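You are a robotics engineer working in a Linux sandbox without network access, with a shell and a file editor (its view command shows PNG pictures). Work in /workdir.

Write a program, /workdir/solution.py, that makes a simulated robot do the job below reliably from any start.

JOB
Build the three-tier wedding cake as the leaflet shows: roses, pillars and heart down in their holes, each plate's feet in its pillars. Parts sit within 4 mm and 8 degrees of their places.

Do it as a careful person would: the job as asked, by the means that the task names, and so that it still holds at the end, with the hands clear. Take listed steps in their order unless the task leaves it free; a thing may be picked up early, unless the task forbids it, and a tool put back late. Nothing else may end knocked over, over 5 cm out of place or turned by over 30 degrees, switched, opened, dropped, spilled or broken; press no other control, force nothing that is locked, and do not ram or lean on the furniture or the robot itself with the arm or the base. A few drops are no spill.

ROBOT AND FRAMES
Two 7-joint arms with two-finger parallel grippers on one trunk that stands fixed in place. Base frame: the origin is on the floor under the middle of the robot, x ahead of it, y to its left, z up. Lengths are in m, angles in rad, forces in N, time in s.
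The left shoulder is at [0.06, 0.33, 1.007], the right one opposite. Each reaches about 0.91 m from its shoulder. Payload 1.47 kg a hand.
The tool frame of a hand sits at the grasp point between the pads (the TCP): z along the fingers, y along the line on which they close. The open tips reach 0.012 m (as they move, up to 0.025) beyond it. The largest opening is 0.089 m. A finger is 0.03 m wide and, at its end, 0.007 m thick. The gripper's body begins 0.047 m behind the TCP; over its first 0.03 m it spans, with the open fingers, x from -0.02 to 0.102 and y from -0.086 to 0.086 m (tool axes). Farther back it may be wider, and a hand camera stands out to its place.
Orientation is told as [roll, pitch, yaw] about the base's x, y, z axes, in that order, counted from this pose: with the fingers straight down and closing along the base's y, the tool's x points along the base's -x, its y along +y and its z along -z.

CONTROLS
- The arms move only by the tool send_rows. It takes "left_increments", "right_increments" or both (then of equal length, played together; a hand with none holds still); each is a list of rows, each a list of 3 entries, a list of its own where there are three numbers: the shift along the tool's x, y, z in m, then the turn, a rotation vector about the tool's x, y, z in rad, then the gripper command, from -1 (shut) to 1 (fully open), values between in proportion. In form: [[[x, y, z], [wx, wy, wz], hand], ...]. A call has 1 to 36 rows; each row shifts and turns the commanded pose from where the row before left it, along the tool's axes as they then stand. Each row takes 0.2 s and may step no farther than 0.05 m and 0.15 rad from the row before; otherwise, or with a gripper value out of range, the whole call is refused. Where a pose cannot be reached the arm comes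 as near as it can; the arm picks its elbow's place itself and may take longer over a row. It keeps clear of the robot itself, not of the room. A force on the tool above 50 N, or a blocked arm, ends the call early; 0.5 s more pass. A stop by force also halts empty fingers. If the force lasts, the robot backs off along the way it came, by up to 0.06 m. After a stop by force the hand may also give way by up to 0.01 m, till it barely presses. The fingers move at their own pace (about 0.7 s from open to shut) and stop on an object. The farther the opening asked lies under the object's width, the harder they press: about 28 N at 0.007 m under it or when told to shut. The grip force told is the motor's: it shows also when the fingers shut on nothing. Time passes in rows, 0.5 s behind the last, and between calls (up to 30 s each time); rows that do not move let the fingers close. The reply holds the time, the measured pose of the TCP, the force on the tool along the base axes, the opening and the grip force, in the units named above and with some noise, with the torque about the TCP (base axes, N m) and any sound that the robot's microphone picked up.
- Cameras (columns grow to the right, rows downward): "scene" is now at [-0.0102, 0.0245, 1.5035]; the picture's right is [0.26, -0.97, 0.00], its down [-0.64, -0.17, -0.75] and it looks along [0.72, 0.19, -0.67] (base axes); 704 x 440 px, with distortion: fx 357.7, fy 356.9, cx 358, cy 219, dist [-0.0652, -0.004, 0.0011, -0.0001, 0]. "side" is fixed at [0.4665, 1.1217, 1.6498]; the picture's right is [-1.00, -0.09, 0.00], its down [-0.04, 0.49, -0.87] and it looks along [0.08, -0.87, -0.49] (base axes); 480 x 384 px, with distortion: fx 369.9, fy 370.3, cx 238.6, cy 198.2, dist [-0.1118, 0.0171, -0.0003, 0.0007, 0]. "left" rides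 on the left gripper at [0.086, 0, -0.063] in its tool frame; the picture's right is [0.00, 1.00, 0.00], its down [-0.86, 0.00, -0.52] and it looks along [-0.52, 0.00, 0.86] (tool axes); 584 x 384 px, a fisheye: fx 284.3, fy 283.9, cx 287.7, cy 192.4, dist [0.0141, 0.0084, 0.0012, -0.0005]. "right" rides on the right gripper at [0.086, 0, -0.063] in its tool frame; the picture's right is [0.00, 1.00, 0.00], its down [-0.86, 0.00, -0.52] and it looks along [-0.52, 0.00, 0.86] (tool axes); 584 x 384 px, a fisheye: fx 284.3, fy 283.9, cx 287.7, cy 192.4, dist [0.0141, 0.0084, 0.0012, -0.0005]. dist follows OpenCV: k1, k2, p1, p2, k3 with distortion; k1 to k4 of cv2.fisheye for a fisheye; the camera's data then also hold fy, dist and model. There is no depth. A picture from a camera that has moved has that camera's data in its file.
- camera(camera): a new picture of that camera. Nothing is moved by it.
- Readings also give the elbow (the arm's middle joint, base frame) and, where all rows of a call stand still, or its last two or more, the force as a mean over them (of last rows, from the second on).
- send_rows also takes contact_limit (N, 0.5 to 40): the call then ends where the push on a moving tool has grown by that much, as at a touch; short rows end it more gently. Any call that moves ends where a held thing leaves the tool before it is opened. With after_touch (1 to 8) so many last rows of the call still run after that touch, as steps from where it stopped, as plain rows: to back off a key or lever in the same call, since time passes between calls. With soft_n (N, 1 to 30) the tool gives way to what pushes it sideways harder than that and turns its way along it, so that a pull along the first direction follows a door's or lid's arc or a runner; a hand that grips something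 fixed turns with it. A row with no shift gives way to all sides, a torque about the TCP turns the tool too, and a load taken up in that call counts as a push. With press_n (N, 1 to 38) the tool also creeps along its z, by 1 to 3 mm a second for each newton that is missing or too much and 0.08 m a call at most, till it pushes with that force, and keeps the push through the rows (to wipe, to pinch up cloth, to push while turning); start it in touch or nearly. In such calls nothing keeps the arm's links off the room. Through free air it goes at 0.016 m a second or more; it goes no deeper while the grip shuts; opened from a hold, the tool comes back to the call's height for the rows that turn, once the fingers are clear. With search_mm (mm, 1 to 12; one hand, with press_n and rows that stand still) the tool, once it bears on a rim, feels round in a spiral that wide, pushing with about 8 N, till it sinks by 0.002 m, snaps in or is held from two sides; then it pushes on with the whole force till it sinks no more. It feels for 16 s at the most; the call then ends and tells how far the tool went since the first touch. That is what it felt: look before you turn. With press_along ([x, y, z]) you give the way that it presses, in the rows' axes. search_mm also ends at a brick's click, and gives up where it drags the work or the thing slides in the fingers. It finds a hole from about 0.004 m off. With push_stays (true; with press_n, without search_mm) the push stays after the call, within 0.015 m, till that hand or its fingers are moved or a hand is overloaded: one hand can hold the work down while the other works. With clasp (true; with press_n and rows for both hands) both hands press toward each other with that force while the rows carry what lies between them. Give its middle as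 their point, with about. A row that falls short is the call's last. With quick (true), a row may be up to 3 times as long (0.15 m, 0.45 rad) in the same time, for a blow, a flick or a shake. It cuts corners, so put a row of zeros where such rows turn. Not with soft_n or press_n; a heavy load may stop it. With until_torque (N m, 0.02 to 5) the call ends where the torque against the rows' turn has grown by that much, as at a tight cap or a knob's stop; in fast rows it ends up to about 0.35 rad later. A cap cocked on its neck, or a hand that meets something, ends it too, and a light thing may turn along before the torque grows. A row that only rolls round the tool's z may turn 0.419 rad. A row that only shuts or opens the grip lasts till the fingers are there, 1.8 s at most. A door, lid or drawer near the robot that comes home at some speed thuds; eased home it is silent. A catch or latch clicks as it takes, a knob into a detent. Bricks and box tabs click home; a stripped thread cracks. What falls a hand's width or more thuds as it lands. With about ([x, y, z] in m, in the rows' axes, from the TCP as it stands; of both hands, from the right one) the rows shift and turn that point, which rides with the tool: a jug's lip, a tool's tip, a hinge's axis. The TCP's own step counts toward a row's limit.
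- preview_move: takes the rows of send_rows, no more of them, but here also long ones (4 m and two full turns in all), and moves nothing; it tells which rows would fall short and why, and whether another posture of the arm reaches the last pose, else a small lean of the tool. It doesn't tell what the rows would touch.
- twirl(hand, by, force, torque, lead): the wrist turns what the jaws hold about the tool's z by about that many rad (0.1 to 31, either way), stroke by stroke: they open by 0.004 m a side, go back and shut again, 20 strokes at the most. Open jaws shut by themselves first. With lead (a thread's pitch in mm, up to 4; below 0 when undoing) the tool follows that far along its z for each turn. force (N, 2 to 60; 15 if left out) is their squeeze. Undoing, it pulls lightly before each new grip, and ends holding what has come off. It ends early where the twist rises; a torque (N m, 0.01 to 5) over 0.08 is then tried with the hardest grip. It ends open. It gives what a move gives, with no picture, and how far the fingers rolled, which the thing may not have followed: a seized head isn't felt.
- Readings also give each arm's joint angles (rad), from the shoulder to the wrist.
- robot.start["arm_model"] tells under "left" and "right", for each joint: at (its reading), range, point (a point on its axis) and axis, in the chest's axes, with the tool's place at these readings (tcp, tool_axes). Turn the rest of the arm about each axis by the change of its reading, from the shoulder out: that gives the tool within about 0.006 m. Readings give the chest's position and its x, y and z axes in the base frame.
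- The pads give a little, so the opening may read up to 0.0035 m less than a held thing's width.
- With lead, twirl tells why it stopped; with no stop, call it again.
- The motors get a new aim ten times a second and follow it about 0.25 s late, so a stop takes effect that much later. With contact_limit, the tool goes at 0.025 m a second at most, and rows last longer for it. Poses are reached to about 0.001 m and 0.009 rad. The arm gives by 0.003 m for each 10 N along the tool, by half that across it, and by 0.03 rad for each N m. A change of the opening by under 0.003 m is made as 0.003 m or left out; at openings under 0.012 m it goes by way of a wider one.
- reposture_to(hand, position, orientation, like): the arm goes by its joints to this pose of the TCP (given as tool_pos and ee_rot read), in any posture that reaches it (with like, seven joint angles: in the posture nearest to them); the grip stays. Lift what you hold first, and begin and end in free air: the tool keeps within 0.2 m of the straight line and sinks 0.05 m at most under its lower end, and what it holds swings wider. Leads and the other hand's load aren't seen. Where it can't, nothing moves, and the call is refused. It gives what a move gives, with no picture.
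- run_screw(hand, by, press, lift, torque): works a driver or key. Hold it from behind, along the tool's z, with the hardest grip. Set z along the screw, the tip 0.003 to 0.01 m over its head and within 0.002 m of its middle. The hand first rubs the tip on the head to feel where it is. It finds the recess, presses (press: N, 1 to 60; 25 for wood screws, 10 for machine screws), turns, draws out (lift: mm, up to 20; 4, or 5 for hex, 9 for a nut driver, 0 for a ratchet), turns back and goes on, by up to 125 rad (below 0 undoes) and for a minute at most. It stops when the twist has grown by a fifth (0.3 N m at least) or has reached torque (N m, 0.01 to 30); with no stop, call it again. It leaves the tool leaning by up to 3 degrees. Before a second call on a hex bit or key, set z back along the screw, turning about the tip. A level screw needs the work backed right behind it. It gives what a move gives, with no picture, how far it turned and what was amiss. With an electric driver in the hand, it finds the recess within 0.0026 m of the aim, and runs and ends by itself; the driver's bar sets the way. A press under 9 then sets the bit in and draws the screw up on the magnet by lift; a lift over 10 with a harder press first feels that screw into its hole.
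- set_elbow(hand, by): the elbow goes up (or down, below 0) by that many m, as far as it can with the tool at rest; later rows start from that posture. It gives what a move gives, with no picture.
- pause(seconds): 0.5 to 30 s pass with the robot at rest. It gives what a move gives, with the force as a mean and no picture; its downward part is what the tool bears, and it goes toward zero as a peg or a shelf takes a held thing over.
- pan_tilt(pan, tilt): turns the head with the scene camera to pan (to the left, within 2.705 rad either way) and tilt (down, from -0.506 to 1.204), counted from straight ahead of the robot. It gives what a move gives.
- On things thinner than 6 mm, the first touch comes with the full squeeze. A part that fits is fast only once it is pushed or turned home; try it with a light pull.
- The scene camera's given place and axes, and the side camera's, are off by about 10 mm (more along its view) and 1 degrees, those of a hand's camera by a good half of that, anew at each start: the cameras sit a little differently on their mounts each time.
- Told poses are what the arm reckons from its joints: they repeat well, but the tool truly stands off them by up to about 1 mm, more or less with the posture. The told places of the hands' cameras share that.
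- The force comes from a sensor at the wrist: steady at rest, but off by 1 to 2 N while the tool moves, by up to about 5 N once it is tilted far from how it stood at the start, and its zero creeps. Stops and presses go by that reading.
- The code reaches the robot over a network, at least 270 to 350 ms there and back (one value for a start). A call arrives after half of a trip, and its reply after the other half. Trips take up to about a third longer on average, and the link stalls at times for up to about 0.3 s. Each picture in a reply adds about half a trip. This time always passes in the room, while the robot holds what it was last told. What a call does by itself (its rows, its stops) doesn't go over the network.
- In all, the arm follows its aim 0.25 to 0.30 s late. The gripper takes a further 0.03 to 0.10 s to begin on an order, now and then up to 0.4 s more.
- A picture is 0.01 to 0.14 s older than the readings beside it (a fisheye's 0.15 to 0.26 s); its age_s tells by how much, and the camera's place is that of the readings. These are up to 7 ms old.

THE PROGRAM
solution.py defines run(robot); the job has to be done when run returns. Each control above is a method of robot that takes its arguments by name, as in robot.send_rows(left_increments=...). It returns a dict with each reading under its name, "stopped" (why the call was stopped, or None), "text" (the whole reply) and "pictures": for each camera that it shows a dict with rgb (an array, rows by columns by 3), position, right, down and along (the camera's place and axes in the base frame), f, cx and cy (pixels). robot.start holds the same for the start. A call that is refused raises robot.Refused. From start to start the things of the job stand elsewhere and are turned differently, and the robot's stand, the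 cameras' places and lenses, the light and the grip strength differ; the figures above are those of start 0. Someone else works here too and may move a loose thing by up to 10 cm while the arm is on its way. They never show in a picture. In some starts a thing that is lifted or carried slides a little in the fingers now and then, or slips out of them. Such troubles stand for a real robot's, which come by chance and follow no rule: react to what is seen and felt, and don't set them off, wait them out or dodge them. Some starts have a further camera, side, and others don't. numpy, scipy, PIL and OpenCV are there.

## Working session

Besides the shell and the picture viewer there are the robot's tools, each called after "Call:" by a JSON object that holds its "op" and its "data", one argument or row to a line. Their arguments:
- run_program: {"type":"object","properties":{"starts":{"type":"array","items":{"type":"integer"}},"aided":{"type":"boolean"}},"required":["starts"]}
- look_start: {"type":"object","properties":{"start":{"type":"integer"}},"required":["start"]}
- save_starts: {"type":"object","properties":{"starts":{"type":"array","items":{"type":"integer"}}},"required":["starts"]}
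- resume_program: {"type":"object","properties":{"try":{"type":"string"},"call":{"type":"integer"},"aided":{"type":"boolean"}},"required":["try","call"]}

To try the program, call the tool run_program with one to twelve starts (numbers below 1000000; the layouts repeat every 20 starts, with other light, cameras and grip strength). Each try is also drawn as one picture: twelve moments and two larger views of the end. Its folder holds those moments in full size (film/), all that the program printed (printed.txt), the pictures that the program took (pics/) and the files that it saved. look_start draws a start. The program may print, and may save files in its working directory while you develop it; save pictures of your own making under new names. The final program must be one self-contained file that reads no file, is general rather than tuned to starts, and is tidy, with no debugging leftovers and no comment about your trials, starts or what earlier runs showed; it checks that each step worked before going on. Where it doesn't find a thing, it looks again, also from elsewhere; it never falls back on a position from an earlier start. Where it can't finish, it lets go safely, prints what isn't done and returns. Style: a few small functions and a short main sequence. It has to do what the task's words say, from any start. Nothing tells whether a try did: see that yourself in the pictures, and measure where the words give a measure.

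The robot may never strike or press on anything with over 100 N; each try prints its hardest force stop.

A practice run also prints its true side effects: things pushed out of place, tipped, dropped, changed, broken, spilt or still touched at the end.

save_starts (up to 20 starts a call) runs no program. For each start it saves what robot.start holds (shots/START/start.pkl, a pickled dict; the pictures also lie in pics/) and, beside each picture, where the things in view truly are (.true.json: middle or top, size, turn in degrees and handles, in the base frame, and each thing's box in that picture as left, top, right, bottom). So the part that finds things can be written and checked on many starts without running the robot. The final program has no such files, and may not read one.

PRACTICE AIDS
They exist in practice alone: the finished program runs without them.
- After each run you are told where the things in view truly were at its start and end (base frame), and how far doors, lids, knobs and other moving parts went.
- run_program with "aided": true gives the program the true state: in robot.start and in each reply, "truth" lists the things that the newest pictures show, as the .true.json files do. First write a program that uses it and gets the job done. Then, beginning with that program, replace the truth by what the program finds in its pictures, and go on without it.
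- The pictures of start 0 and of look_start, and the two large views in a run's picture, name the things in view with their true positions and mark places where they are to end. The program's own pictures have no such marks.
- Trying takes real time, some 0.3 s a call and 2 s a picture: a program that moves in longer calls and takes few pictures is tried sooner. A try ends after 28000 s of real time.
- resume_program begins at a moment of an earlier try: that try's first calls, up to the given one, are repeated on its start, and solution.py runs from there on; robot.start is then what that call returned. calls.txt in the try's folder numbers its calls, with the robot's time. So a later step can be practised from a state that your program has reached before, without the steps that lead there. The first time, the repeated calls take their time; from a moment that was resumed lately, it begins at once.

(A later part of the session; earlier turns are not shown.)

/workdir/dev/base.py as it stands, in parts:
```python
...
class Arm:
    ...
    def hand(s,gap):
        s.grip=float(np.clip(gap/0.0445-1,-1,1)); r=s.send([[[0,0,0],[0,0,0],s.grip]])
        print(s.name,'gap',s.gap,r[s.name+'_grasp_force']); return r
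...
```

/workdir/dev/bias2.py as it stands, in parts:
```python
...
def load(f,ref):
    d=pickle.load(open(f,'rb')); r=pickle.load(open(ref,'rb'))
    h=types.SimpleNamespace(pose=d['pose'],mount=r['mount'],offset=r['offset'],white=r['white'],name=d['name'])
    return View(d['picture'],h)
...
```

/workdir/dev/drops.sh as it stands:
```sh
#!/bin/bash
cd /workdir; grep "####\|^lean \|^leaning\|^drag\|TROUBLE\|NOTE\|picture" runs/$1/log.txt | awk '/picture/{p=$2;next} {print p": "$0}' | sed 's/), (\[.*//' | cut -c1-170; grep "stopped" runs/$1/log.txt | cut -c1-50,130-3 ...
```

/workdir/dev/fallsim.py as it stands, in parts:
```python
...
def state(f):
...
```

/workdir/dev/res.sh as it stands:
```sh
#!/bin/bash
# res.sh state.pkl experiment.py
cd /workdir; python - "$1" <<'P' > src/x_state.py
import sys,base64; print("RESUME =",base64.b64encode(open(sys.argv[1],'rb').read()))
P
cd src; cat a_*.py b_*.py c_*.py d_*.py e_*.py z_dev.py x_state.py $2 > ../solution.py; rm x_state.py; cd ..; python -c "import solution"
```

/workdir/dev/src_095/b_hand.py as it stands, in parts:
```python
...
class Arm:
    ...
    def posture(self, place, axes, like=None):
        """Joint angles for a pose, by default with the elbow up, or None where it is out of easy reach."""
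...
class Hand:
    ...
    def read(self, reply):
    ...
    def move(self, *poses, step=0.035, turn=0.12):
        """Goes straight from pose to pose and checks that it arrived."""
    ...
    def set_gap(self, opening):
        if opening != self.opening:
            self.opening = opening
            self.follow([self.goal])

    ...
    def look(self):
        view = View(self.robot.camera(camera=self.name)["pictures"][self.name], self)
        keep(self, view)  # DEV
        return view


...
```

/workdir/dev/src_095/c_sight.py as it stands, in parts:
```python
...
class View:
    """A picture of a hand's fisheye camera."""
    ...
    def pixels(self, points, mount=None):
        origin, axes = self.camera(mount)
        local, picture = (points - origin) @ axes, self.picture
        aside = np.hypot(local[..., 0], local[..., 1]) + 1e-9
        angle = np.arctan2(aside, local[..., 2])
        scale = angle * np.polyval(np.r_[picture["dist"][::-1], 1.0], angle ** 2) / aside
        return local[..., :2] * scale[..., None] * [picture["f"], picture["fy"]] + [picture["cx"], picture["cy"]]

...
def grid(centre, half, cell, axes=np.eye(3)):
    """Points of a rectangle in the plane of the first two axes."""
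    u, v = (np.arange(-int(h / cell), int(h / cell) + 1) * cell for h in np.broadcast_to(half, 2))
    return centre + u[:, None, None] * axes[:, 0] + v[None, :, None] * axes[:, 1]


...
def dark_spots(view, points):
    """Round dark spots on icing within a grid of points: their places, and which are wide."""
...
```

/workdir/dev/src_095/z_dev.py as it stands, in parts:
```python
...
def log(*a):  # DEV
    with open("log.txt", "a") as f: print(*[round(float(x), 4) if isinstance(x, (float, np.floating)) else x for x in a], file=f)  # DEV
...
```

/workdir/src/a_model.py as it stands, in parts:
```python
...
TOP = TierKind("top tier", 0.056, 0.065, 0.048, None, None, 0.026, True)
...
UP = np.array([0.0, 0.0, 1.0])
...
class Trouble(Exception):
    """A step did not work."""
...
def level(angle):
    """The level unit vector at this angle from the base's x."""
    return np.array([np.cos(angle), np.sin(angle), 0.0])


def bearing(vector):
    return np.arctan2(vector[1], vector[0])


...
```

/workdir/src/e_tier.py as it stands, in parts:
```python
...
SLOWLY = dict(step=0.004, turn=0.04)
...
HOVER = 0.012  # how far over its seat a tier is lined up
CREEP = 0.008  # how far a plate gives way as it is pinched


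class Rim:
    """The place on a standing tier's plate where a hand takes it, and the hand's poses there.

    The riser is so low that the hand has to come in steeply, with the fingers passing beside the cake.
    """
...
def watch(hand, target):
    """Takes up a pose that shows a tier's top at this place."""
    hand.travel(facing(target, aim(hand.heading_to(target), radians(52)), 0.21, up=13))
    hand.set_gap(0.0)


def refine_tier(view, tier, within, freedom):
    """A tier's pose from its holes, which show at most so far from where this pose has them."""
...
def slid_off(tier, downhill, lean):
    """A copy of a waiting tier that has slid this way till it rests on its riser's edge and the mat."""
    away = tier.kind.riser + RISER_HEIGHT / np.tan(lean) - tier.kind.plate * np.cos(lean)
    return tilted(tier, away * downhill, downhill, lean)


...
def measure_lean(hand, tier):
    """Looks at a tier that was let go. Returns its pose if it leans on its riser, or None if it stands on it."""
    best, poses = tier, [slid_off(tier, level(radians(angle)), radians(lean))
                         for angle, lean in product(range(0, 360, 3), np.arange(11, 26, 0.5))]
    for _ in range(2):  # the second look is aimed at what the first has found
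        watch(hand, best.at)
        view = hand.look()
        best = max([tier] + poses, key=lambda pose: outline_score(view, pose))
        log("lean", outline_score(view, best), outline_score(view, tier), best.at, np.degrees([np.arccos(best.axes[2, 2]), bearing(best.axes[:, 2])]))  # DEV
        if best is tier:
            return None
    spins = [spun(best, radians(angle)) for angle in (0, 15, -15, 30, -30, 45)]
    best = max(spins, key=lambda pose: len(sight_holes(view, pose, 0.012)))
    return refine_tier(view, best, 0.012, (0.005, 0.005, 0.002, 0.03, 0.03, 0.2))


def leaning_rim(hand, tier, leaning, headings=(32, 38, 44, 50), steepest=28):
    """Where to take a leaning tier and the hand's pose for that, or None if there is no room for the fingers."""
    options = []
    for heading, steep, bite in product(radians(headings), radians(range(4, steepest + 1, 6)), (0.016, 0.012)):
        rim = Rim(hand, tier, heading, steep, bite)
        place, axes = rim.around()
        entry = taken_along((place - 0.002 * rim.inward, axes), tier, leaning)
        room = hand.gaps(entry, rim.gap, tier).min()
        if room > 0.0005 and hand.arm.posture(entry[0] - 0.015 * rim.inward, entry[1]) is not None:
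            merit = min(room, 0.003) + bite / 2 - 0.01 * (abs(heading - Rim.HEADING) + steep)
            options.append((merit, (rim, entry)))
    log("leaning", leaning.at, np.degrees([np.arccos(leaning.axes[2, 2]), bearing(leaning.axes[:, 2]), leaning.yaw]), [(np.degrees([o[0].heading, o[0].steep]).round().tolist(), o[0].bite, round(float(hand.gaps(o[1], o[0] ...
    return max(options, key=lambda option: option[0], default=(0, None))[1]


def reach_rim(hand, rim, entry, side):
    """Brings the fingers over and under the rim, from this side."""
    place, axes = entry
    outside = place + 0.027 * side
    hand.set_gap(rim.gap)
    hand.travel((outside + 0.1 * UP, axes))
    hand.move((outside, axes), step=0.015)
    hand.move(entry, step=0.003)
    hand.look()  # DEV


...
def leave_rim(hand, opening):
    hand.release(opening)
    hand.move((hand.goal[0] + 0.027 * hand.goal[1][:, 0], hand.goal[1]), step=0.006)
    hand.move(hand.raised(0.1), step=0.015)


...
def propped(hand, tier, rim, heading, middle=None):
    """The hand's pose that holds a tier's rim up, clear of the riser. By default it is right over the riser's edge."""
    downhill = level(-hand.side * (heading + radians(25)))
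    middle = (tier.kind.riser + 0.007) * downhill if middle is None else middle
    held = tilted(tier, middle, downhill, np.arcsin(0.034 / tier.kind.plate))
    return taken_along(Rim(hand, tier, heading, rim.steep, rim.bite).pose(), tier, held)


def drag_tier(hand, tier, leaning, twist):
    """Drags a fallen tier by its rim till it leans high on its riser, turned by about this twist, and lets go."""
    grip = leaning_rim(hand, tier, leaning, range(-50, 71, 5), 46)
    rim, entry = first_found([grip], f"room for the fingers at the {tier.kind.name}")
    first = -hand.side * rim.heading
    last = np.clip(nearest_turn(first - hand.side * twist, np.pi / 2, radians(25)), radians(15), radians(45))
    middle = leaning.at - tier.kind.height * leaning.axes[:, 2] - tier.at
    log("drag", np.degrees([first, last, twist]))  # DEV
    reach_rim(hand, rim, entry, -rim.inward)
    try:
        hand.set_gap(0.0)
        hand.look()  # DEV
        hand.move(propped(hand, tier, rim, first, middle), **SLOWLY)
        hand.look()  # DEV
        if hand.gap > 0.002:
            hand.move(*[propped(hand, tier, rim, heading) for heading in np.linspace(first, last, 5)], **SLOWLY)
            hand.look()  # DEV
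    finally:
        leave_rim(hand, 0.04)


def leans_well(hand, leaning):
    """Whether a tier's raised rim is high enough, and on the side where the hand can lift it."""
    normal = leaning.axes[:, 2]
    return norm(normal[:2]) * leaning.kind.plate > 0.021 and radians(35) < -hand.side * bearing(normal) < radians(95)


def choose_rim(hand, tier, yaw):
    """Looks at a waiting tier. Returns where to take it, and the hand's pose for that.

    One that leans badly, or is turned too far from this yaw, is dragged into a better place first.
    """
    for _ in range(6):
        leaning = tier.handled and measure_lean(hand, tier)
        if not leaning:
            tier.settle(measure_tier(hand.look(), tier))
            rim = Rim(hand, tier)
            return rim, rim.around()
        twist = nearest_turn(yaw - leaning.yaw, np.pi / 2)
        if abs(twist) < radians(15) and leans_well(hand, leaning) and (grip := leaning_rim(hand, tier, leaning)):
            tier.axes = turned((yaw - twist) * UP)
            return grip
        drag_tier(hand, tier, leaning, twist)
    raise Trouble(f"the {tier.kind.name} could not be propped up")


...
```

Call:
{"op": "resume_program", "data": {
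  "try": "088_start186240",
  "call": 220
}}

```text
start 186240: the program ran to its end; ended at 604 s after 141 calls; force stops 0; side effects: none; picture: runs/099_start186240/film.png
truly, at the start (base frame, m): bottom cake tier middle [0.777, 0.056, 0.779], turned -90.0 degrees; pink sugar rose middle [0.626, -0.348, 0.762], turned -90.0 degrees; pink sugar rose middle [0.626, -0.288, 0.762], turned -90.0 degrees; pink sugar rose middle [0.626, -0.228, 0.762], turned -90.0 degrees; pink sugar rose middle [0.627, -0.168, 0.762], turned -90.0 degrees; large red sugar rose middle [0.627, -0.108, 0.765], turned -90.0 degrees; long pillar middle [0.683, 0.232, 0.783], turned -90.0 degrees; long pillar middle [0.683, 0.294, 0.783], turned -90.0 degrees; long pillar middle [0.683, 0.356, 0.783], turned -90.0 degrees; long pillar middle [0.683, 0.418, 0.783], turned -90.0 degrees; middle cake tier middle [0.823, 0.321, 0.79], turned -90.0 degrees; small yellow sugar rose middle [0.696, -0.348, 0.76], turned -90.0 degrees; small yellow sugar rose middle [0.696, -0.288, 0.76], turned -90.0 degrees; small yellow sugar rose middle [0.696, -0.228, 0.76], turned -90.0 degrees; small yellow sugar rose middle [0.697, -0.168, 0.76], turned -90.0 degrees; short pillar middle [0.618, 0.232, 0.773], turned -90.0 degrees
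truly, at the end (base frame, m): bottom cake tier middle [0.779, 0.057, 0.779], turned -90.0 degrees; pink sugar rose middle [0.701, 0.058, 0.822], turned -90.0 degrees; pink sugar rose middle [0.779, -0.022, 0.822], turned -91.0 degrees; pink sugar rose middle [0.78, 0.136, 0.822], turned -93.0 degrees; pink sugar rose middle [0.859, 0.057, 0.822], turned -93.0 degrees; large red sugar rose middle [0.78, 0.057, 0.825], turned -90.0 degrees; long pillar middle [0.816, 0.02, 0.843], turned -115.0 degrees; long pillar middle [0.817, 0.093, 0.843], turned -91.0 degrees; long pillar middle [0.742, 0.02, 0.843], turned -91.0 degrees; long pillar middle [0.743, 0.094, 0.843], turned -91.0 degrees; middle cake tier middle [0.842, 0.26, 0.785], turned -93.0 degrees; small yellow sugar rose middle [0.696, -0.348, 0.76], turned -90.0 degrees; small yellow sugar rose middle [0.697, -0.288, 0.76], turned -90.0 degrees; small yellow sugar rose middle [0.697, -0.228, 0.76], turned -90.0 degrees; small yellow sugar rose middle [0.698, -0.168, 0.76], turned -90.0 degrees; short pillar middle [0.621, 0.233, 0.773], turned -90.0 degrees
held after 0 drops; gap 0.004
Trouble: the left arm did not arrive (out of reach)
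Trouble: the left arm did not arrive (out of reach)
```

```bash
cd /workdir && dev/drops.sh $(ls runs | tail -1) | grep -v " lean " | cut -c1-130
```

```text
4: #### DROP 0 0.0366 [ 0.0108 -0.0085  0.    ] 0.007
5: TROUBLE practice drop
7: leaning [0.8324 0.2431 0.816 ] [ 13.2677 -81.1636   6.8373] [([10.0, 40.0], 0.016, 1.7
7: drag [-10.     15.     -7.005]
13: leaning [0.9103 0.293  0.8127] [ 17.505  -25.4445  10.3388] [([-30.0, 10.0], 0.016, 4.1
13: drag [ 30.      40.5065 -10.5065]
19: leaning [0.8451 0.2527 0.817 ] [ 14.4435 -72.4105  -1.9303] [([-50.0, 10.0], 0.016, 4.1
19: TROUBLE the left arm did not arrive (out of reach)
21: leaning [0.8451 0.2525 0.817 ] [ 14.3731 -72.3748  -1.9343] [([-50.0, 10.0], 0.016, 3.9
21: TROUBLE the left arm did not arrive (out of reach)
```

```bash
cd /workdir && grep "^leaning" runs/099_start186240/log.txt | tail -1; grep -B3 "TROUBLE the left" runs/099_start186240/log.txt | cut -c1-170
```

```text
leaning [0.8451 0.2525 0.817 ] [ 14.3731 -72.3748  -1.9343] [([-50.0, 10.0], 0.016, 3.9), ([-50.0, 16.0], 0.016, 4.6), ([-32.0, 10.0], 0.012, 0.7)]
left reposture [0.847  0.4235 0.9506] err [0.0611 0.2985 0.2093] q [-0.6   1.07  0.56  0.96  0.79  0.9  -0.22] dq 0.01 gap 0.016 t 554.2 
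left rows 3 at [0.887  0.3796 0.8924] err [0.6277 1.6202 1.7227] q [-0.42  1.34  0.54  0.61  0.73  0.9  -0.16] F [-0.3  1.5 -0.5] gap 0.016 t 556.5 G 0.0 
left rows 7 at [0.8835 0.3782 0.8053] err [-2.8723  0.2202 14.6227] q [-0.37  1.58  0.66  0.4   0.6   0.9  -0.2 ] F [-0.3  1.5  0.1] gap 0.016 t 559.0 G 0.1 
TROUBLE the left arm did not arrive (out of reach)
--
left reposture [0.8466 0.4228 0.9507] err [-0.3536 -0.1839  0.2593] q [-0.6   1.07  0.56  0.97  0.8   0.9  -0.23] dq 0.0 gap 0.016 t 589.4 
left rows 3 at [0.8865 0.3799 0.8923] err [0.1203 2.1442 1.7706] q [-0.42  1.33  0.53  0.63  0.74  0.89 -0.18] F [0.  1.9 0.3] gap 0.016 t 590.8 G 0.0 
left rows 7 at [0.8836 0.3769 0.8037] err [-2.7797 -0.8558 13.1706] q [-0.35  1.58  0.58  0.38  0.68  0.92 -0.21] F [-0.5  1.4 -0.3] gap 0.016 t 593.1 G 0.1 
TROUBLE the left arm did not arrive (out of reach)
```

```bash
cd /workdir && python - <<'E'
p='src/e_tier.py'; s=open(p).read()
s=s.replace("def leaning_rim(hand, tier, leaning, headings=(32, 38, 44, 50), steepest=28):","def leaning_rim(hand, tier, leaning, grips=LIFTING_GRIPS):")
s=s.replace("    for heading, steep, bite in product(radians(headings), radians(range(4, steepest + 1, 6)), (0.016, 0.012)):\n","    for heading, steep, bite in grips:\n")
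s=s.replace("hand.arm.posture(entry[0] - 0.015 * rim.inward, entry[1]) is not None","hand.arm.posture(entry[0] + APPROACH * entry[1][:, 0], entry[1]) is not None")
s=s.replace("leaning_rim(hand, tier, leaning, range(-50, 71, 5), 46)","leaning_rim(hand, tier, leaning, DRAGGING_GRIPS)")
s=s.replace("outside = place + 0.027 * side","outside = place + APPROACH * side").replace("hand.goal[0] + 0.027 * hand.goal[1][:, 0]","hand.goal[0] + APPROACH * hand.goal[1][:, 0]")
s=s.replace("CREEP = 0.008  # how far a plate gives way as it is pinched\n",'''CREEP = 0.008  # how far a plate gives way as it is pinched
APPROACH = 0.027  # how far beside a rim the fingers come down

# Heading, steepness and bite of the ways to take a leaning tier's rim.
LIFTING_GRIPS = list(product(radians((32, 38, 44)), radians((4, 10, 16, 22)), (0.016,)))
DRAGGING_GRIPS = list(product(radians(range(-50, 71, 5)), radians(range(4, 47, 6)), (0.016, 0.012)))
''')
open(p,'w').write(s)
E
dev/res.sh runs/088_start186240/state_long_pillar.pkl x25.py
```

```text
(no output)
```

Call:
{"op": "resume_program", "data": {
  "try": "088_start186240",
  "call": 220
}}

```text
start 186240: the program ran to its end; ended at 1216 s after 504 calls; force stops 0; side effects: none; picture: runs/100_start186240/film.png
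truly, at the start (base frame, m): bottom cake tier middle [0.777, 0.056, 0.779], turned -90.0 degrees; pink sugar rose middle [0.626, -0.348, 0.762], turned -90.0 degrees; pink sugar rose middle [0.626, -0.288, 0.762], turned -90.0 degrees; pink sugar rose middle [0.626, -0.228, 0.762], turned -90.0 degrees; pink sugar rose middle [0.627, -0.168, 0.762], turned -90.0 degrees; large red sugar rose middle [0.627, -0.108, 0.765], turned -90.0 degrees; long pillar middle [0.683, 0.232, 0.783], turned -90.0 degrees; long pillar middle [0.683, 0.294, 0.783], turned -90.0 degrees; long pillar middle [0.683, 0.356, 0.783], turned -90.0 degrees; long pillar middle [0.683, 0.418, 0.783], turned -90.0 degrees; middle cake tier middle [0.823, 0.321, 0.79], turned -90.0 degrees; small yellow sugar rose middle [0.696, -0.348, 0.76], turned -90.0 degrees; small yellow sugar rose middle [0.696, -0.288, 0.76], turned -90.0 degrees; small yellow sugar rose middle [0.696, -0.228, 0.76], turned -90.0 degrees; small yellow sugar rose middle [0.697, -0.168, 0.76], turned -90.0 degrees; short pillar middle [0.618, 0.232, 0.773], turned -90.0 degrees
truly, at the end (base frame, m): bottom cake tier middle [0.779, 0.057, 0.779], turned -90.0 degrees; pink sugar rose middle [0.701, 0.058, 0.822], turned -91.0 degrees; pink sugar rose middle [0.779, -0.022, 0.822], turned -91.0 degrees; pink sugar rose middle [0.78, 0.137, 0.822], turned -93.0 degrees; pink sugar rose middle [0.859, 0.057, 0.822], turned -93.0 degrees; large red sugar rose middle [0.78, 0.057, 0.825], turned -90.0 degrees; long pillar middle [0.816, 0.02, 0.843], turned -115.0 degrees; long pillar middle [0.817, 0.093, 0.843], turned -91.0 degrees; long pillar middle [0.742, 0.02, 0.843], turned -91.0 degrees; long pillar middle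 [0.743, 0.094, 0.843], turned -91.0 degrees; middle cake tier middle [0.83, 0.259, 0.785], turned -93.0 degrees; small yellow sugar rose middle [0.696, -0.347, 0.76], turned -90.0 degrees; small yellow sugar rose middle [0.697, -0.287, 0.76], turned -90.0 degrees; small yellow sugar rose middle [0.697, -0.227, 0.76], turned -90.0 degrees; small yellow sugar rose middle [0.698, -0.167, 0.76], turned -90.0 degrees; short pillar middle [0.621, 0.233, 0.773], turned -90.0 degrees
held after 0 drops; gap 0.004
held after 1 drops; gap 0.004
Trouble: the left arm did not arrive (stopped in row 28 (left hand): the arm was blocked (hand on something outside); the commanded pose is now the measured one)
held after 2 drops; gap 0.004
Trouble: the left arm did not arrive (out of reach)
held after 2 drops; gap 0.004
held after 3 drops; gap 0.004
held after 4 drops; gap 0.004
held after 5 drops; gap 0.004
```

```bash
cd /workdir && dev/drops.sh $(ls runs | tail -1) | grep -v " lean " | cut -c1-130
```

```text
4: #### DROP 0 0.0366 [ 0.0108 -0.0085  0.    ] 0.007
5: TROUBLE practice drop
7: leaning [0.8265 0.2423 0.8157] [ 13.3884 -92.5139   6.3198] [([10.0, 46.0], 0.016, 4.3
7: drag [-10.      15.      -6.4876]
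13: leaning [0.9025 0.2959 0.8148] [19.2493 -4.631  -0.6285] [([-20.0, 10.0], 0.016, 3.7
13: drag [20.     19.5392  0.4608]
19: leaning [0.86   0.2672 0.8189] [ 15.9134 -63.6771  -2.1918] [([-32.0, 4.0], 0.016, 7.7
22: #### DROP 1 0.0323 [ 0.0079 -0.0022  0.    ] 0.007
23: TROUBLE practice drop
25: leaning [0.8318 0.2415 0.8155] [ 13.0836 -81.8236  -0.7348] [([10.0, 40.0], 0.016, 2.0
25: drag [-10.      15.       0.5671]
28: TROUBLE the left arm did not arrive (stopped in row 28 (left hand): the arm was blocked (hand on something outside); the comma
30: leaning [0.8969 0.2849 0.8148] [ 19.3702 -15.2311 -10.9932] [([-30.0, 10.0], 0.016, 4.4
30: drag [30.     19.1746 10.8254]
36: leaning [0.8665 0.2719 0.8191] [ 16.0849 -46.9258  -0.9678] [([-32.0, 4.0], 0.016, 6.8
39: TROUBLE the left arm did not arrive (out of reach)
41: leaning [0.8255 0.2542 0.8185] [ 15.2995 -91.8338   6.539 ] [([-38.0, 4.0], 0.016, 2.6
44: #### DROP 2 0.0266 [-0.0011 -0.0088 -0.    ] 0.014
45: TROUBLE practice drop
47: leaning [0.8105 0.2451 0.8167] [  14.0271 -123.1212    5.9073] [([-55.0, 28.0], 0.012, 0.7)]
47: drag [55.    45.    -6.075]
53: leaning [0.8378 0.2613 0.8196] [ 16.4289 -81.4481  14.2779] [([-32.0, 4.0], 0.016, 5.8
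56: #### DROP 3 0.0218 [-0.0057  0.006  -0.    ] 0.009
57: TROUBLE practice drop
59: leaning [0.8196 0.2488 0.8172] [  14.3015 -103.8925   14.4535] [([-35.0, 22.0], 0.012, 1.1
59: drag [ 35.      45.     -14.6212]
65: leaning [0.8412 0.2611 0.8192] [ 16.1765 -81.0117   5.0199] [([-32.0, 4.0], 0.016, 4.9
68: #### DROP 4 0.0591 [0.0111 0.0054 0.    ] 0.009
69: TROUBLE practice drop
71: leaning [0.8676 0.256  0.8163] [ 14.0062 -42.5658   2.9736] [([-40.0, 10.0], 0.016, 2.9
71: drag [40.     43.1413 -3.1413]
77: leaning [0.838 0.26  0.819] [ 16.1743 -81.7574  -0.988 ] [([-32.0, 4.0], 0.016, 4.7
left rows 29 at [0.8304 0.3837 0.8087] err [-6.2681.4] gap 0.004 t 657.5 G 26.1 stopped in row 28 (left hand): the arm was blocked
TROUBLE the left arm did not arrive (stopped in rod pose is now the measured one)
```

```bash
cd /workdir && grep -B5 "TROUBLE the left" runs/100_start186240/log.txt | grep -v picture | cut -c1-175; dev/res.sh runs/096_start27342/state_short_pillar.pkl x25.py
```

```text
left rows 29 at [0.8304 0.3837 0.8087] err [-6.2681  1.1209  0.3402] q [-0.26  1.14  0.06  1.45 -0.57 -0.69  1.65] F [ 0.7  1.8 -1.4] gap 0.004 t 657.5 G 26.1 stopped in row 2
left rows 1 at [0.8305 0.3836 0.8087] err [ 0.1 -0.1  0. ] q [-0.26  1.14  0.06  1.45 -0.57 -0.69  1.65] F [ 1.   1.9 -0.8] gap 0.0399 t 658.9 G 0.1 
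left rows 5 at [0.8359 0.4089 0.8131] err [-0.5051 -0.7743  0.1251] q [-0.34  1.17  0.1   1.39 -0.68 -0.64  1.7 ] F [0.6 1.8 0.2] gap 0.0399 t 661.5 G 0.0 
left rows 7 at [0.8354 0.4096 0.9127] err [-0.7526  0.3129 -0.3375] q [-0.42  0.93  0.2   1.5  -0.79 -0.52  1.79] F [0.7 1.8 0.2] gap 0.0399 t 663.7 G 0.0 
TROUBLE the left arm did not arrive (stopped in row 28 (left hand): the arm was blocked (hand on something outside); the commanded pose is now the measured one)
--
left rows 4 at [0.8299 0.365  0.8007] err [-0.1115  0.1529 -0.2987] q [-0.85  1.56  1.1   1.19  0.87  0.62 -0.79] F [-0.4  2.  -3.1] gap 0.004 t 769.0 G 26.3 
left rows 4 at [0.8298 0.3643 0.8156] err [-0.2115 -0.5471 -0.3987] q [-0.86  1.54  1.11  1.22  0.89  0.61 -0.78] F [ 0.4  2.  -3.4] gap 0.004 t 770.6 G 26.5 
left rows 1 at [0.8299 0.3643 0.8154] err [-0.1115 -0.5471 -0.5987] q [-0.86  1.54  1.11  1.22  0.89  0.61 -0.78] F [ 0.6  2.2 -3.3] gap 0.004 t 771.7 G 25.9 
left rows 10 at [0.8364 0.3651 0.7911] err [ 0.3042 -0.6625 11.7784] q [-0.81  1.58  1.09  1.13  0.87  0.63 -0.77] F [-9.   1.4 15. ] gap 0.004 t 774.5 G 25.9 
left rows 5 at [0.8356 0.3653 0.8127] err [ -0.8   0.2 -11.4] q [-0.83  1.55  1.1   1.17  0.88  0.62 -0.77] F [-0.3  2.4 -3.3] gap 0.004 t 776.3 G 26.3 
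TROUBLE the left arm did not arrive (out of reach)
```

Call:
{"op": "resume_program", "data": {
  "try": "096_start27342",
  "call": 532
}}

```text
start 27342: the program ran to its end; ended at 1199 s after 165 calls; force stops 0; side effects: none; picture: runs/101_start27342/film.png
truly, at the start (base frame, m): bottom cake tier middle [0.784, 0.051, 0.779], turned -88.0 degrees; pink sugar rose middle [0.645, -0.358, 0.762], turned -88.0 degrees; pink sugar rose middle [0.644, -0.298, 0.762], turned -88.0 degrees; pink sugar rose middle [0.642, -0.238, 0.762], turned -88.0 degrees; pink sugar rose middle [0.64, -0.178, 0.762], turned -88.0 degrees; large red sugar rose middle [0.639, -0.118, 0.765], turned -88.0 degrees; long pillar middle [0.684, 0.223, 0.783], turned -88.0 degrees; long pillar middle [0.682, 0.285, 0.783], turned -88.0 degrees; long pillar middle [0.68, 0.347, 0.783], turned -88.0 degrees; long pillar middle [0.679, 0.409, 0.783], turned -88.0 degrees; middle cake tier middle [0.821, 0.317, 0.79], turned -88.0 degrees; small yellow sugar rose middle [0.715, -0.356, 0.76], turned -88.0 degrees; small yellow sugar rose middle [0.714, -0.296, 0.76], turned -88.0 degrees; small yellow sugar rose middle [0.712, -0.236, 0.76], turned -88.0 degrees; small yellow sugar rose middle [0.71, -0.176, 0.76], turned -88.0 degrees; short pillar middle [0.619, 0.221, 0.773], turned -88.0 degrees
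truly, at the end (base frame, m): bottom cake tier middle [0.789, 0.051, 0.779], turned -88.0 degrees; pink sugar rose middle [0.71, 0.048, 0.822], turned -90.0 degrees; pink sugar rose middle [0.791, -0.028, 0.822], turned -91.0 degrees; pink sugar rose middle [0.786, 0.131, 0.822], turned -88.0 degrees; pink sugar rose middle [0.868, 0.054, 0.822], turned -87.0 degrees; long pillar middle [0.75, 0.086, 0.843], turned -86.0 degrees; long pillar middle [0.754, 0.013, 0.843], turned -87.0 degrees; long pillar middle [0.825, 0.09, 0.843], turned -87.0 degrees; long pillar middle [0.827, 0.016, 0.843], turned -86.0 degrees; middle cake tier middle [0.789, 0.05, 0.913], turned -87.0 degrees; small yellow sugar rose middle [0.737, 0.048, 0.945], turned -92.0 degrees; small yellow sugar rose middle [0.792, -0.002, 0.945], turned -88.0 degrees; small yellow sugar rose middle [0.787, 0.103, 0.945], turned -87.0 degrees; small yellow sugar rose middle [0.842, 0.053, 0.945], turned -87.0 degrees; short pillar middle [0.763, 0.074, 0.958], turned -87.0 degrees; short pillar middle [0.765, 0.024, 0.958], turned -86.0 degrees
held after 0 drops; gap 0.0038
Trouble: the top tier is not where it should be
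Trouble: the top tier is not where it should be
```

```bash
cd /workdir && dev/drops.sh $(ls runs | tail -1) | cut -c1-120
```

```text
2: #### DROP 0 0.0366 [ 0.0108 -0.0085  0.    ] 0.007
3: TROUBLE practice drop
4: lean 0.6183 0.0688 [ 0.9161 -0.16    0.8071] [13.5 36. ]
5: lean 0.7677 0.0254 [ 0.9189 -0.1579  0.8067] [13. 36.]
5: leaning [ 0.9245 -0.1569  0.8072] [ 13.      36.     -13.9868] [([25.0, 16.0], 0.016, 2.8
5: drag [25.   40.64 15.64]
10: lean 1.0803 -0.0583 [ 0.8635 -0.1499  0.8109] [18. 78.]
11: lean 1.0666 -0.0073 [ 0.8635 -0.1499  0.8109] [18. 78.]
11: leaning [ 0.8669 -0.1494  0.8112] [18.     78.      5.1121] [([45.0, 4.0], 0.016, 2.8
11: drag [45.     41.5411 -3.4589]
16: lean 1.0438 -0.008 [ 0.8546 -0.1452  0.8101] [17. 87.]
17: lean 1.0187 -0.0985 [ 0.8546 -0.1452  0.8101] [17. 87.]
17: leaning [ 0.8612 -0.1448  0.8105] [17.     87.     14.3442] [([-10.0, 46.0], 0.016, 3.9
17: drag [-10.      45.     -12.6909]
21: lean 1.0777 -0.1021 [ 0.8741 -0.1369  0.808 ] [14.5 72. ]
22: lean 1.1597 0.0688 [ 0.8741 -0.1369  0.808 ] [14.5 72. ]
22: leaning [ 0.8739 -0.1352  0.808 ] [14.5    72.     -1.8182] [([-15.0, 46.0], 0.016, 1.9
22: drag [-15.      15.       3.4714]
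27: lean 0.7079 -0.068 [ 0.923  -0.1795  0.8076] [14. 21.]
28: lean 0.7613 0.0388 [ 0.9118 -0.1801  0.8093] [16. 24.]
28: TROUBLE the top tier is not where it should be
29: lean 0.659 -0.0332 [ 0.923  -0.1795  0.8076] [14. 21.]
30: lean 0.679 0.0788 [ 0.9118 -0.1801  0.8093] [16. 24.]
30: TROUBLE the top tier is not where it should be
```

```bash
cd /workdir && cat dev/pk.py | head -30; cat > dev/t1.py <<'E'
import sys,pickle,types; sys.path.insert(0,'/workdir/dev')
from fallsim import *
S.log=lambda *a:None
hands,sc=state('/workdir/runs/096_start27342/state_short_pillar.pkl'); tier=sc.tiers[TOP]; ims=[]
for n,d,l in ((5,36,13),(28,24,16),(30,24,16)):
    v=pickle.load(open('/workdir/runs/101_start27342/v%03d.pkl'%n,'rb')); h=hands[1]; h.pose=v['pose']; view=View(v['picture'],h)
    best=slid_off(tier,level(radians(d)),radians(l)); places,wide=dark_spots(view,grid(best.at,0.07,0.0004,best.axes)); print(n,(places-best.at)*1e3,wide)
    im=v['picture']['rgb'][:,:,::-1].copy()
    for r,dz in ((TOP.cake,0),(TOP.plate,TOP.height),(0.001,0)):
        for a in range(0,360,10): cv2.circle(im,tuple(view.pixels(best.at+best.axes@(level(radians(a))*r-dz*UP)).round().astype(int)),1,(0,255,0),-1)
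    ims.append(im[20:280,150:440])
cv2.imwrite('/workdir/dev/m.png',np.hstack(ims))
E
python dev/t1.py
```

```text
import sys,pickle,numpy as np,cv2
items=sys.argv[2:]; x0,y0,x1,y1,z=map(int,sys.argv[1].split(','))
T=[]
for it in items:
    run,n=it.split(':')
    im=pickle.load(open('/workdir/runs/%s/v%03d.pkl'%(run,int(n)),'rb'))['picture']['rgb'][y0:y1,x0:x1,::-1]
    im=np.clip(im*(235/np.percentile(im,99.5)),0,255).astype(np.uint8)
    im=cv2.resize(im,None,fx=z/10,fy=z/10,interpolation=cv2.INTER_CUBIC); cv2.putText(im,run[:3]+':'+n,(4,18),0,0.6,(0,255,255),2); T.append(im)
c=3
while len(T)%c: T.append(T[0]*0)
cv2.imwrite('/workdir/dev/m.png',np.vstack([np.hstack(T[i:i+c]) for i in range(0,len(T),c)]))
5 [[ 6.9  1.3 -1.5]] [False]
28 [[ 11.9  -2.3  -2.8]
 [ 62.7  66.9 -24.2]
 [ 64.4  24.5 -19.7]] [False False False]
30 [[ 12.2  -2.3  -2.9]
 [ 64.6  24.4 -19.8]
 [ 65.2  13.8 -18.7]] [False False False]
```

View /workdir/dev/m.png

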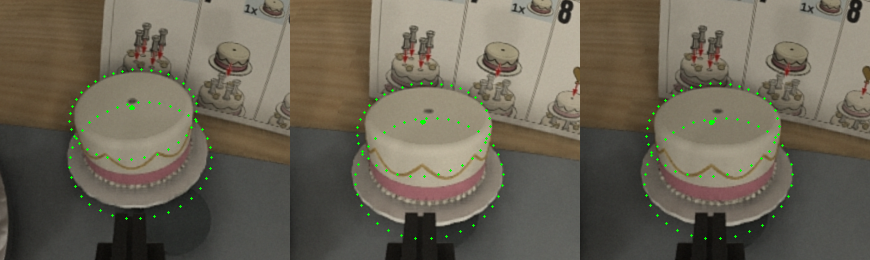

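```bash
cd /workdir && python - <<'E'
p='src/e_tier.py'; s=open(p).read()
s=s.replace("return refine_tier(view, best, 0.012, (0.005","return refine_tier(view, best, 0.02, (0.005")
old=s[s.index("    normal = leaning.axes[:, 2]\n"):s.index("def choose_rim(")]
s=s.replace(old,'''    normal = leaning.axes[:, 2]
    return np.arccos(normal[2]) > radians(14.3) and radians(35) < -hand.side * bearing(normal) < radians(95)


''')
open(p,'w').write(s)
E
dev/res.sh runs/096_start27342/state_short_pillar.pkl x25.py
```

```text
(no output)
```

Call:
{"op": "resume_program", "data": {
  "try": "096_start27342",
  "call": 532
}}

```text
start 27342: the program ran to its end; ended at 1501 s after 346 calls; force stops 0; side effects: none; picture: runs/102_start27342/film.png
truly, at the start (base frame, m): bottom cake tier middle [0.784, 0.051, 0.779], turned -88.0 degrees; pink sugar rose middle [0.645, -0.358, 0.762], turned -88.0 degrees; pink sugar rose middle [0.644, -0.298, 0.762], turned -88.0 degrees; pink sugar rose middle [0.642, -0.238, 0.762], turned -88.0 degrees; pink sugar rose middle [0.64, -0.178, 0.762], turned -88.0 degrees; large red sugar rose middle [0.639, -0.118, 0.765], turned -88.0 degrees; long pillar middle [0.684, 0.223, 0.783], turned -88.0 degrees; long pillar middle [0.682, 0.285, 0.783], turned -88.0 degrees; long pillar middle [0.68, 0.347, 0.783], turned -88.0 degrees; long pillar middle [0.679, 0.409, 0.783], turned -88.0 degrees; middle cake tier middle [0.821, 0.317, 0.79], turned -88.0 degrees; small yellow sugar rose middle [0.715, -0.356, 0.76], turned -88.0 degrees; small yellow sugar rose middle [0.714, -0.296, 0.76], turned -88.0 degrees; small yellow sugar rose middle [0.712, -0.236, 0.76], turned -88.0 degrees; small yellow sugar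 rose middle [0.71, -0.176, 0.76], turned -88.0 degrees; short pillar middle [0.619, 0.221, 0.773], turned -88.0 degrees
truly, at the end (base frame, m): bottom cake tier middle [0.784, 0.051, 0.779], turned -88.0 degrees; pink sugar rose middle [0.705, 0.049, 0.822], turned -91.0 degrees; pink sugar rose middle [0.786, -0.028, 0.822], turned -92.0 degrees; pink sugar rose middle [0.782, 0.131, 0.822], turned -88.0 degrees; pink sugar rose middle [0.863, 0.053, 0.822], turned -88.0 degrees; long pillar middle [0.746, 0.086, 0.843], turned -87.0 degrees; long pillar middle [0.749, 0.013, 0.843], turned -87.0 degrees; long pillar middle [0.82, 0.089, 0.843], turned -88.0 degrees; long pillar middle [0.822, 0.015, 0.843], turned -86.0 degrees; middle cake tier middle [0.784, 0.05, 0.913], turned -88.0 degrees; small yellow sugar rose middle [0.732, 0.049, 0.945], turned -92.0 degrees; small yellow sugar rose middle [0.786, -0.002, 0.945], turned -89.0 degrees; small yellow sugar rose middle [0.783, 0.103, 0.945], turned -87.0 degrees; small yellow sugar rose middle [0.837, 0.052, 0.945], turned -88.0 degrees; short pillar middle [0.758, 0.074, 0.958], turned -87.0 degrees; short pillar middle [0.76, 0.024, 0.958], turned -87.0 degrees
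held after 0 drops; gap 0.0038
Trouble: the top tier could not be propped up
Trouble: the top tier could not be propped up
```

```bash
cd /workdir && dev/drops.sh $(ls runs | tail -1) | grep -v " lean " | cut -c1-110
```

```text
2: #### DROP 0 0.0366 [ 0.0108 -0.0085  0.    ] 0.007
3: TROUBLE practice drop
5: leaning [ 0.9224 -0.1793  0.8088] [ 15.      30.     -20.1929] [([25.0, 16.0], 0.016, 8.1
5: drag [25.     45.     21.8461]
10: leaning [ 0.9227 -0.1798  0.8088] [ 15.      30.     -20.5597] [([25.0, 16.0], 0.016, 8.1
10: drag [25.     45.     22.2129]
15: leaning [ 0.9228 -0.1799  0.8088] [ 15.      30.     -20.3455] [([25.0, 16.0], 0.016, 8.1
15: drag [25.     45.     21.9987]
20: leaning [ 0.9228 -0.18    0.8088] [ 15.      30.     -20.7248] [([25.0, 16.0], 0.016, 8.1
20: drag [25.    45.    22.378]
25: leaning [ 0.9227 -0.1801  0.8088] [ 15.    30.   -20.59] [([25.0, 16.0], 0.016, 8.1
25: drag [25.     45.     22.2432]
30: leaning [ 0.9228 -0.1802  0.8088] [ 15.      30.     -20.7842] [([25.0, 16.0], 0.016, 8.1
30: drag [25.     45.     22.4374]
33: TROUBLE the top tier could not be propped up
35: leaning [ 0.9227 -0.1801  0.8088] [ 15.      30.     -20.3569] [([25.0, 16.0], 0.016, 8.1
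35: drag [25.     45.     22.0101]
40: leaning [ 0.9225 -0.1799  0.8088] [ 15.      30.     -20.8189] [([25.0, 16.0], 0.016, 8.1
40: drag [25.     45.     22.4721]
45: leaning [ 0.9227 -0.1802  0.8088] [ 15.      30.     -20.6461] [([25.0, 16.0], 0.016, 8.1
45: drag [25.     45.     22.2993]
50: leaning [ 0.9227 -0.1804  0.8088] [ 15.      30.     -20.9064] [([25.0, 16.0], 0.016, 8.1
50: drag [25.     45.     22.5596]
55: leaning [ 0.9229 -0.1801  0.8088] [ 15.      30.     -20.6203] [([25.0, 16.0], 0.016, 8.1
55: drag [25.     45.     22.2735]
60: leaning [ 0.9228 -0.1804  0.8088] [ 15.      30.     -20.8917] [([25.0, 16.0], 0.016, 8.1
60: drag [25.     45.     22.5449]
63: TROUBLE the top tier could not be propped up
```

```bash
cd /workdir && python dev/pk.py 100,0,500,384,9 102_start27342:5 102_start27342:6 102_start27342:7; awk '/^drag/{n++} n==1' runs/102_start27342/log.txt | grep rows | sed 's/q \[.*\] F/F/' | cut -c1-130 | sed -n '4,8p'; grep "^lean " runs/102_start27342/log.txt | head -2
```

```text
right rows 7 at [ 0.8888 -0.2892  0.7768] err [ 0.1444  0.0743 -0.229 ] F [-0.3  1.1  0.3] gap 0.016 t 1010.6 G 0.0 
right rows 9 at [ 0.8965 -0.2629  0.7772] err [0.2672 0.4593 0.171 ] F [0.2 1.  0.1] gap 0.016 t 1013.4 G 0.1 
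right rows 1 at [ 0.8966 -0.263   0.7765] err [ 0.2336  0.1297 -0.6145] F [-0.1  0.9 -0.1] gap 0.0 t 1015.1 G 22.6 
right rows 9 at [ 0.903  -0.2574  0.8088] err [-0.2054 -0.5518 -0.6902] F [ 0.   1.2 -0.2] gap 0.0 t 1018.3 G 22.9 
right rows 1 at [ 0.903  -0.2574  0.8088] err [-0.1027 -0.2759 -0.3451] F [-0.2  1.1  0.1] gap 0.04 t 1020.2 G 0.1 
lean 0.6027 -0.046 [ 0.923  -0.1794  0.8076] [14. 21.]
lean 0.598 0.0918 [ 0.9129 -0.1714  0.8084] [15. 30.]
```

View /workdir/dev/m.png

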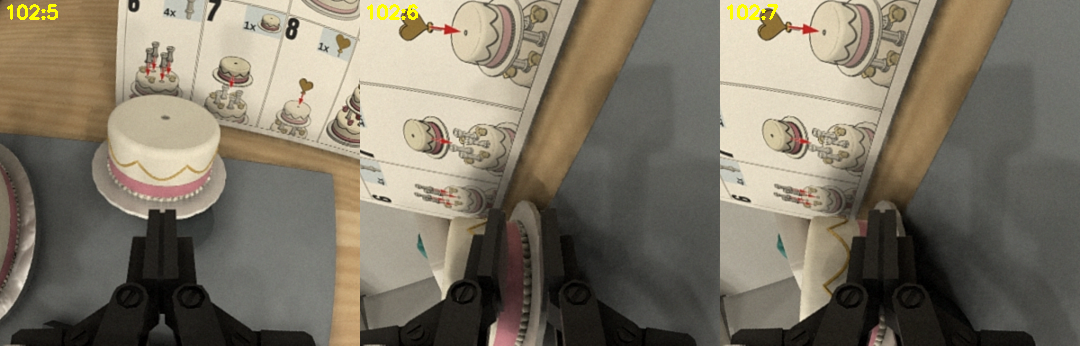

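```bash
cd /workdir && python - <<'E'
p='src/e_tier.py'; s=open(p).read()
old=s[s.index("    try:\n        hand.set_gap(0.0)\n        hand.look()  # DEV\n        hand.move(propped"):s.index("    finally:\n        leave_rim(hand, 0.04)")]
new='''    try:
        feel_for_rim(hand, rim)
        hand.look()  # DEV
        hand.move(propped(hand, tier, rim, first, middle), **SLOWLY)
        hand.look()  # DEV
        if hand.gap > 0.002:
            hand.move(*[propped(hand, tier, rim, heading) for heading in np.linspace(first, last, 5)], **SLOWLY)
            hand.look()  # DEV
'''
s=s.replace(old,new)
s=s.replace('''def drag_tier(hand''','''def feel_for_rim(hand, rim):
    """Shuts the fingers, and again a little deeper as long as they find nothing."""
    for _ in range(4):
        hand.set_gap(0.0)
        if hand.gap > 0.002:
            return
        log("NOTE deeper")  # DEV
        hand.set_gap(rim.gap)
        hand.move((hand.goal[0] + 0.006 * rim.inward, hand.goal[1]), step=0.003)
    raise Trouble(f"the {rim.kind.name}'s rim was not gripped")


def drag_tier(hand''')
open(p,'w').write(s)
E
dev/res.sh runs/096_start27342/state_short_pillar.pkl x25.py
```

```text
(no output)
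```

Call:
{"op": "resume_program", "data": {
  "try": "096_start27342",
  "call": 532
}}

```text
start 27342: the program ran to its end; ended at 1367 s after 261 calls; force stops 0; side effects: none; picture: runs/103_start27342/film.png
truly, at the start (base frame, m): bottom cake tier middle [0.784, 0.051, 0.779], turned -88.0 degrees; pink sugar rose middle [0.645, -0.358, 0.762], turned -88.0 degrees; pink sugar rose middle [0.644, -0.298, 0.762], turned -88.0 degrees; pink sugar rose middle [0.642, -0.238, 0.762], turned -88.0 degrees; pink sugar rose middle [0.64, -0.178, 0.762], turned -88.0 degrees; large red sugar rose middle [0.639, -0.118, 0.765], turned -88.0 degrees; long pillar middle [0.684, 0.223, 0.783], turned -88.0 degrees; long pillar middle [0.682, 0.285, 0.783], turned -88.0 degrees; long pillar middle [0.68, 0.347, 0.783], turned -88.0 degrees; long pillar middle [0.679, 0.409, 0.783], turned -88.0 degrees; middle cake tier middle [0.821, 0.317, 0.79], turned -88.0 degrees; small yellow sugar rose middle [0.715, -0.356, 0.76], turned -88.0 degrees; small yellow sugar rose middle [0.714, -0.296, 0.76], turned -88.0 degrees; small yellow sugar rose middle [0.712, -0.236, 0.76], turned -88.0 degrees; small yellow sugar rose middle [0.71, -0.176, 0.76], turned -88.0 degrees; short pillar middle [0.619, 0.221, 0.773], turned -88.0 degrees
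truly, at the end (base frame, m): bottom cake tier middle [0.785, 0.051, 0.779], turned -88.0 degrees; pink sugar rose middle [0.706, 0.049, 0.822], turned -91.0 degrees; pink sugar rose middle [0.787, -0.028, 0.822], turned -92.0 degrees; pink sugar rose middle [0.783, 0.131, 0.822], turned -88.0 degrees; pink sugar rose middle [0.864, 0.053, 0.822], turned -87.0 degrees; long pillar middle [0.747, 0.086, 0.843], turned -87.0 degrees; long pillar middle [0.75, 0.013, 0.843], turned -87.0 degrees; long pillar middle [0.821, 0.089, 0.843], turned -88.0 degrees; long pillar middle [0.823, 0.015, 0.843], turned -86.0 degrees; middle cake tier middle [0.785, 0.05, 0.913], turned -88.0 degrees; small yellow sugar rose middle [0.733, 0.049, 0.945], turned -92.0 degrees; small yellow sugar rose middle [0.788, -0.002, 0.945], turned -89.0 degrees; small yellow sugar rose middle [0.784, 0.103, 0.945], turned -87.0 degrees; small yellow sugar rose middle [0.838, 0.053, 0.945], turned -88.0 degrees; short pillar middle [0.759, 0.075, 0.958], turned -87.0 degrees; short pillar middle [0.761, 0.024, 0.958], turned -87.0 degrees
held after 0 drops; gap 0.0038
held after 1 drops; gap 0.0038
held after 2 drops; gap 0.0038
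Trouble: the right arm did not arrive (out of reach)
Trouble: the top tier's rim does not lie flat between the fingers
```

```bash
cd /workdir && dev/drops.sh $(ls runs | tail -1) | grep -v " lean " | cut -c1-100
```

```text
2: #### DROP 0 0.0366 [ 0.0108 -0.0085  0.    ] 0.007
3: TROUBLE practice drop
5: leaning [ 0.9242 -0.1902  0.8087] [ 15.      15.     -14.6599] [([25.0, 16.0], 0.016, 2.9
5: drag [25.     41.3131 16.3131]
11: leaning [ 0.8515 -0.1458  0.8108] [ 17.5     93.     -15.7533] [([30.0, 10.0], 0.012, 1.5
11: drag [30.     45.     17.4065]
17: leaning [ 0.8422 -0.1408  0.8098] [16.5    99.      3.5979] [([10.0, 40.0], 0.016, 2.0
17: drag [10.     15.     -1.9447]
23: leaning [ 0.9273 -0.1778  0.808 ] [14.     24.     20.7353] [([25.0, 16.0], 0.016, 3.9
23: drag [ 25.      15.     -19.0821]
29: leaning [ 0.8813 -0.1514  0.8108] [17.5    63.     11.8335] [([38.0, 4.0], 0.016, 4.0
32: #### DROP 1 0.0323 [ 0.0079 -0.0022  0.    ] 0.007
33: TROUBLE practice drop
35: leaning [ 0.88   -0.1474  0.8099] [16.5    66.     12.6305] [([38.0, 4.0], 0.016, 0.8
38: TROUBLE the right arm did not arrive (out of reach)
40: leaning [ 0.8668 -0.1463  0.8105] [17.     81.      9.7469] [([44.0, 4.0], 0.016, 0.5
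43: TROUBLE the top tier's rim does not lie flat between the fingers
```

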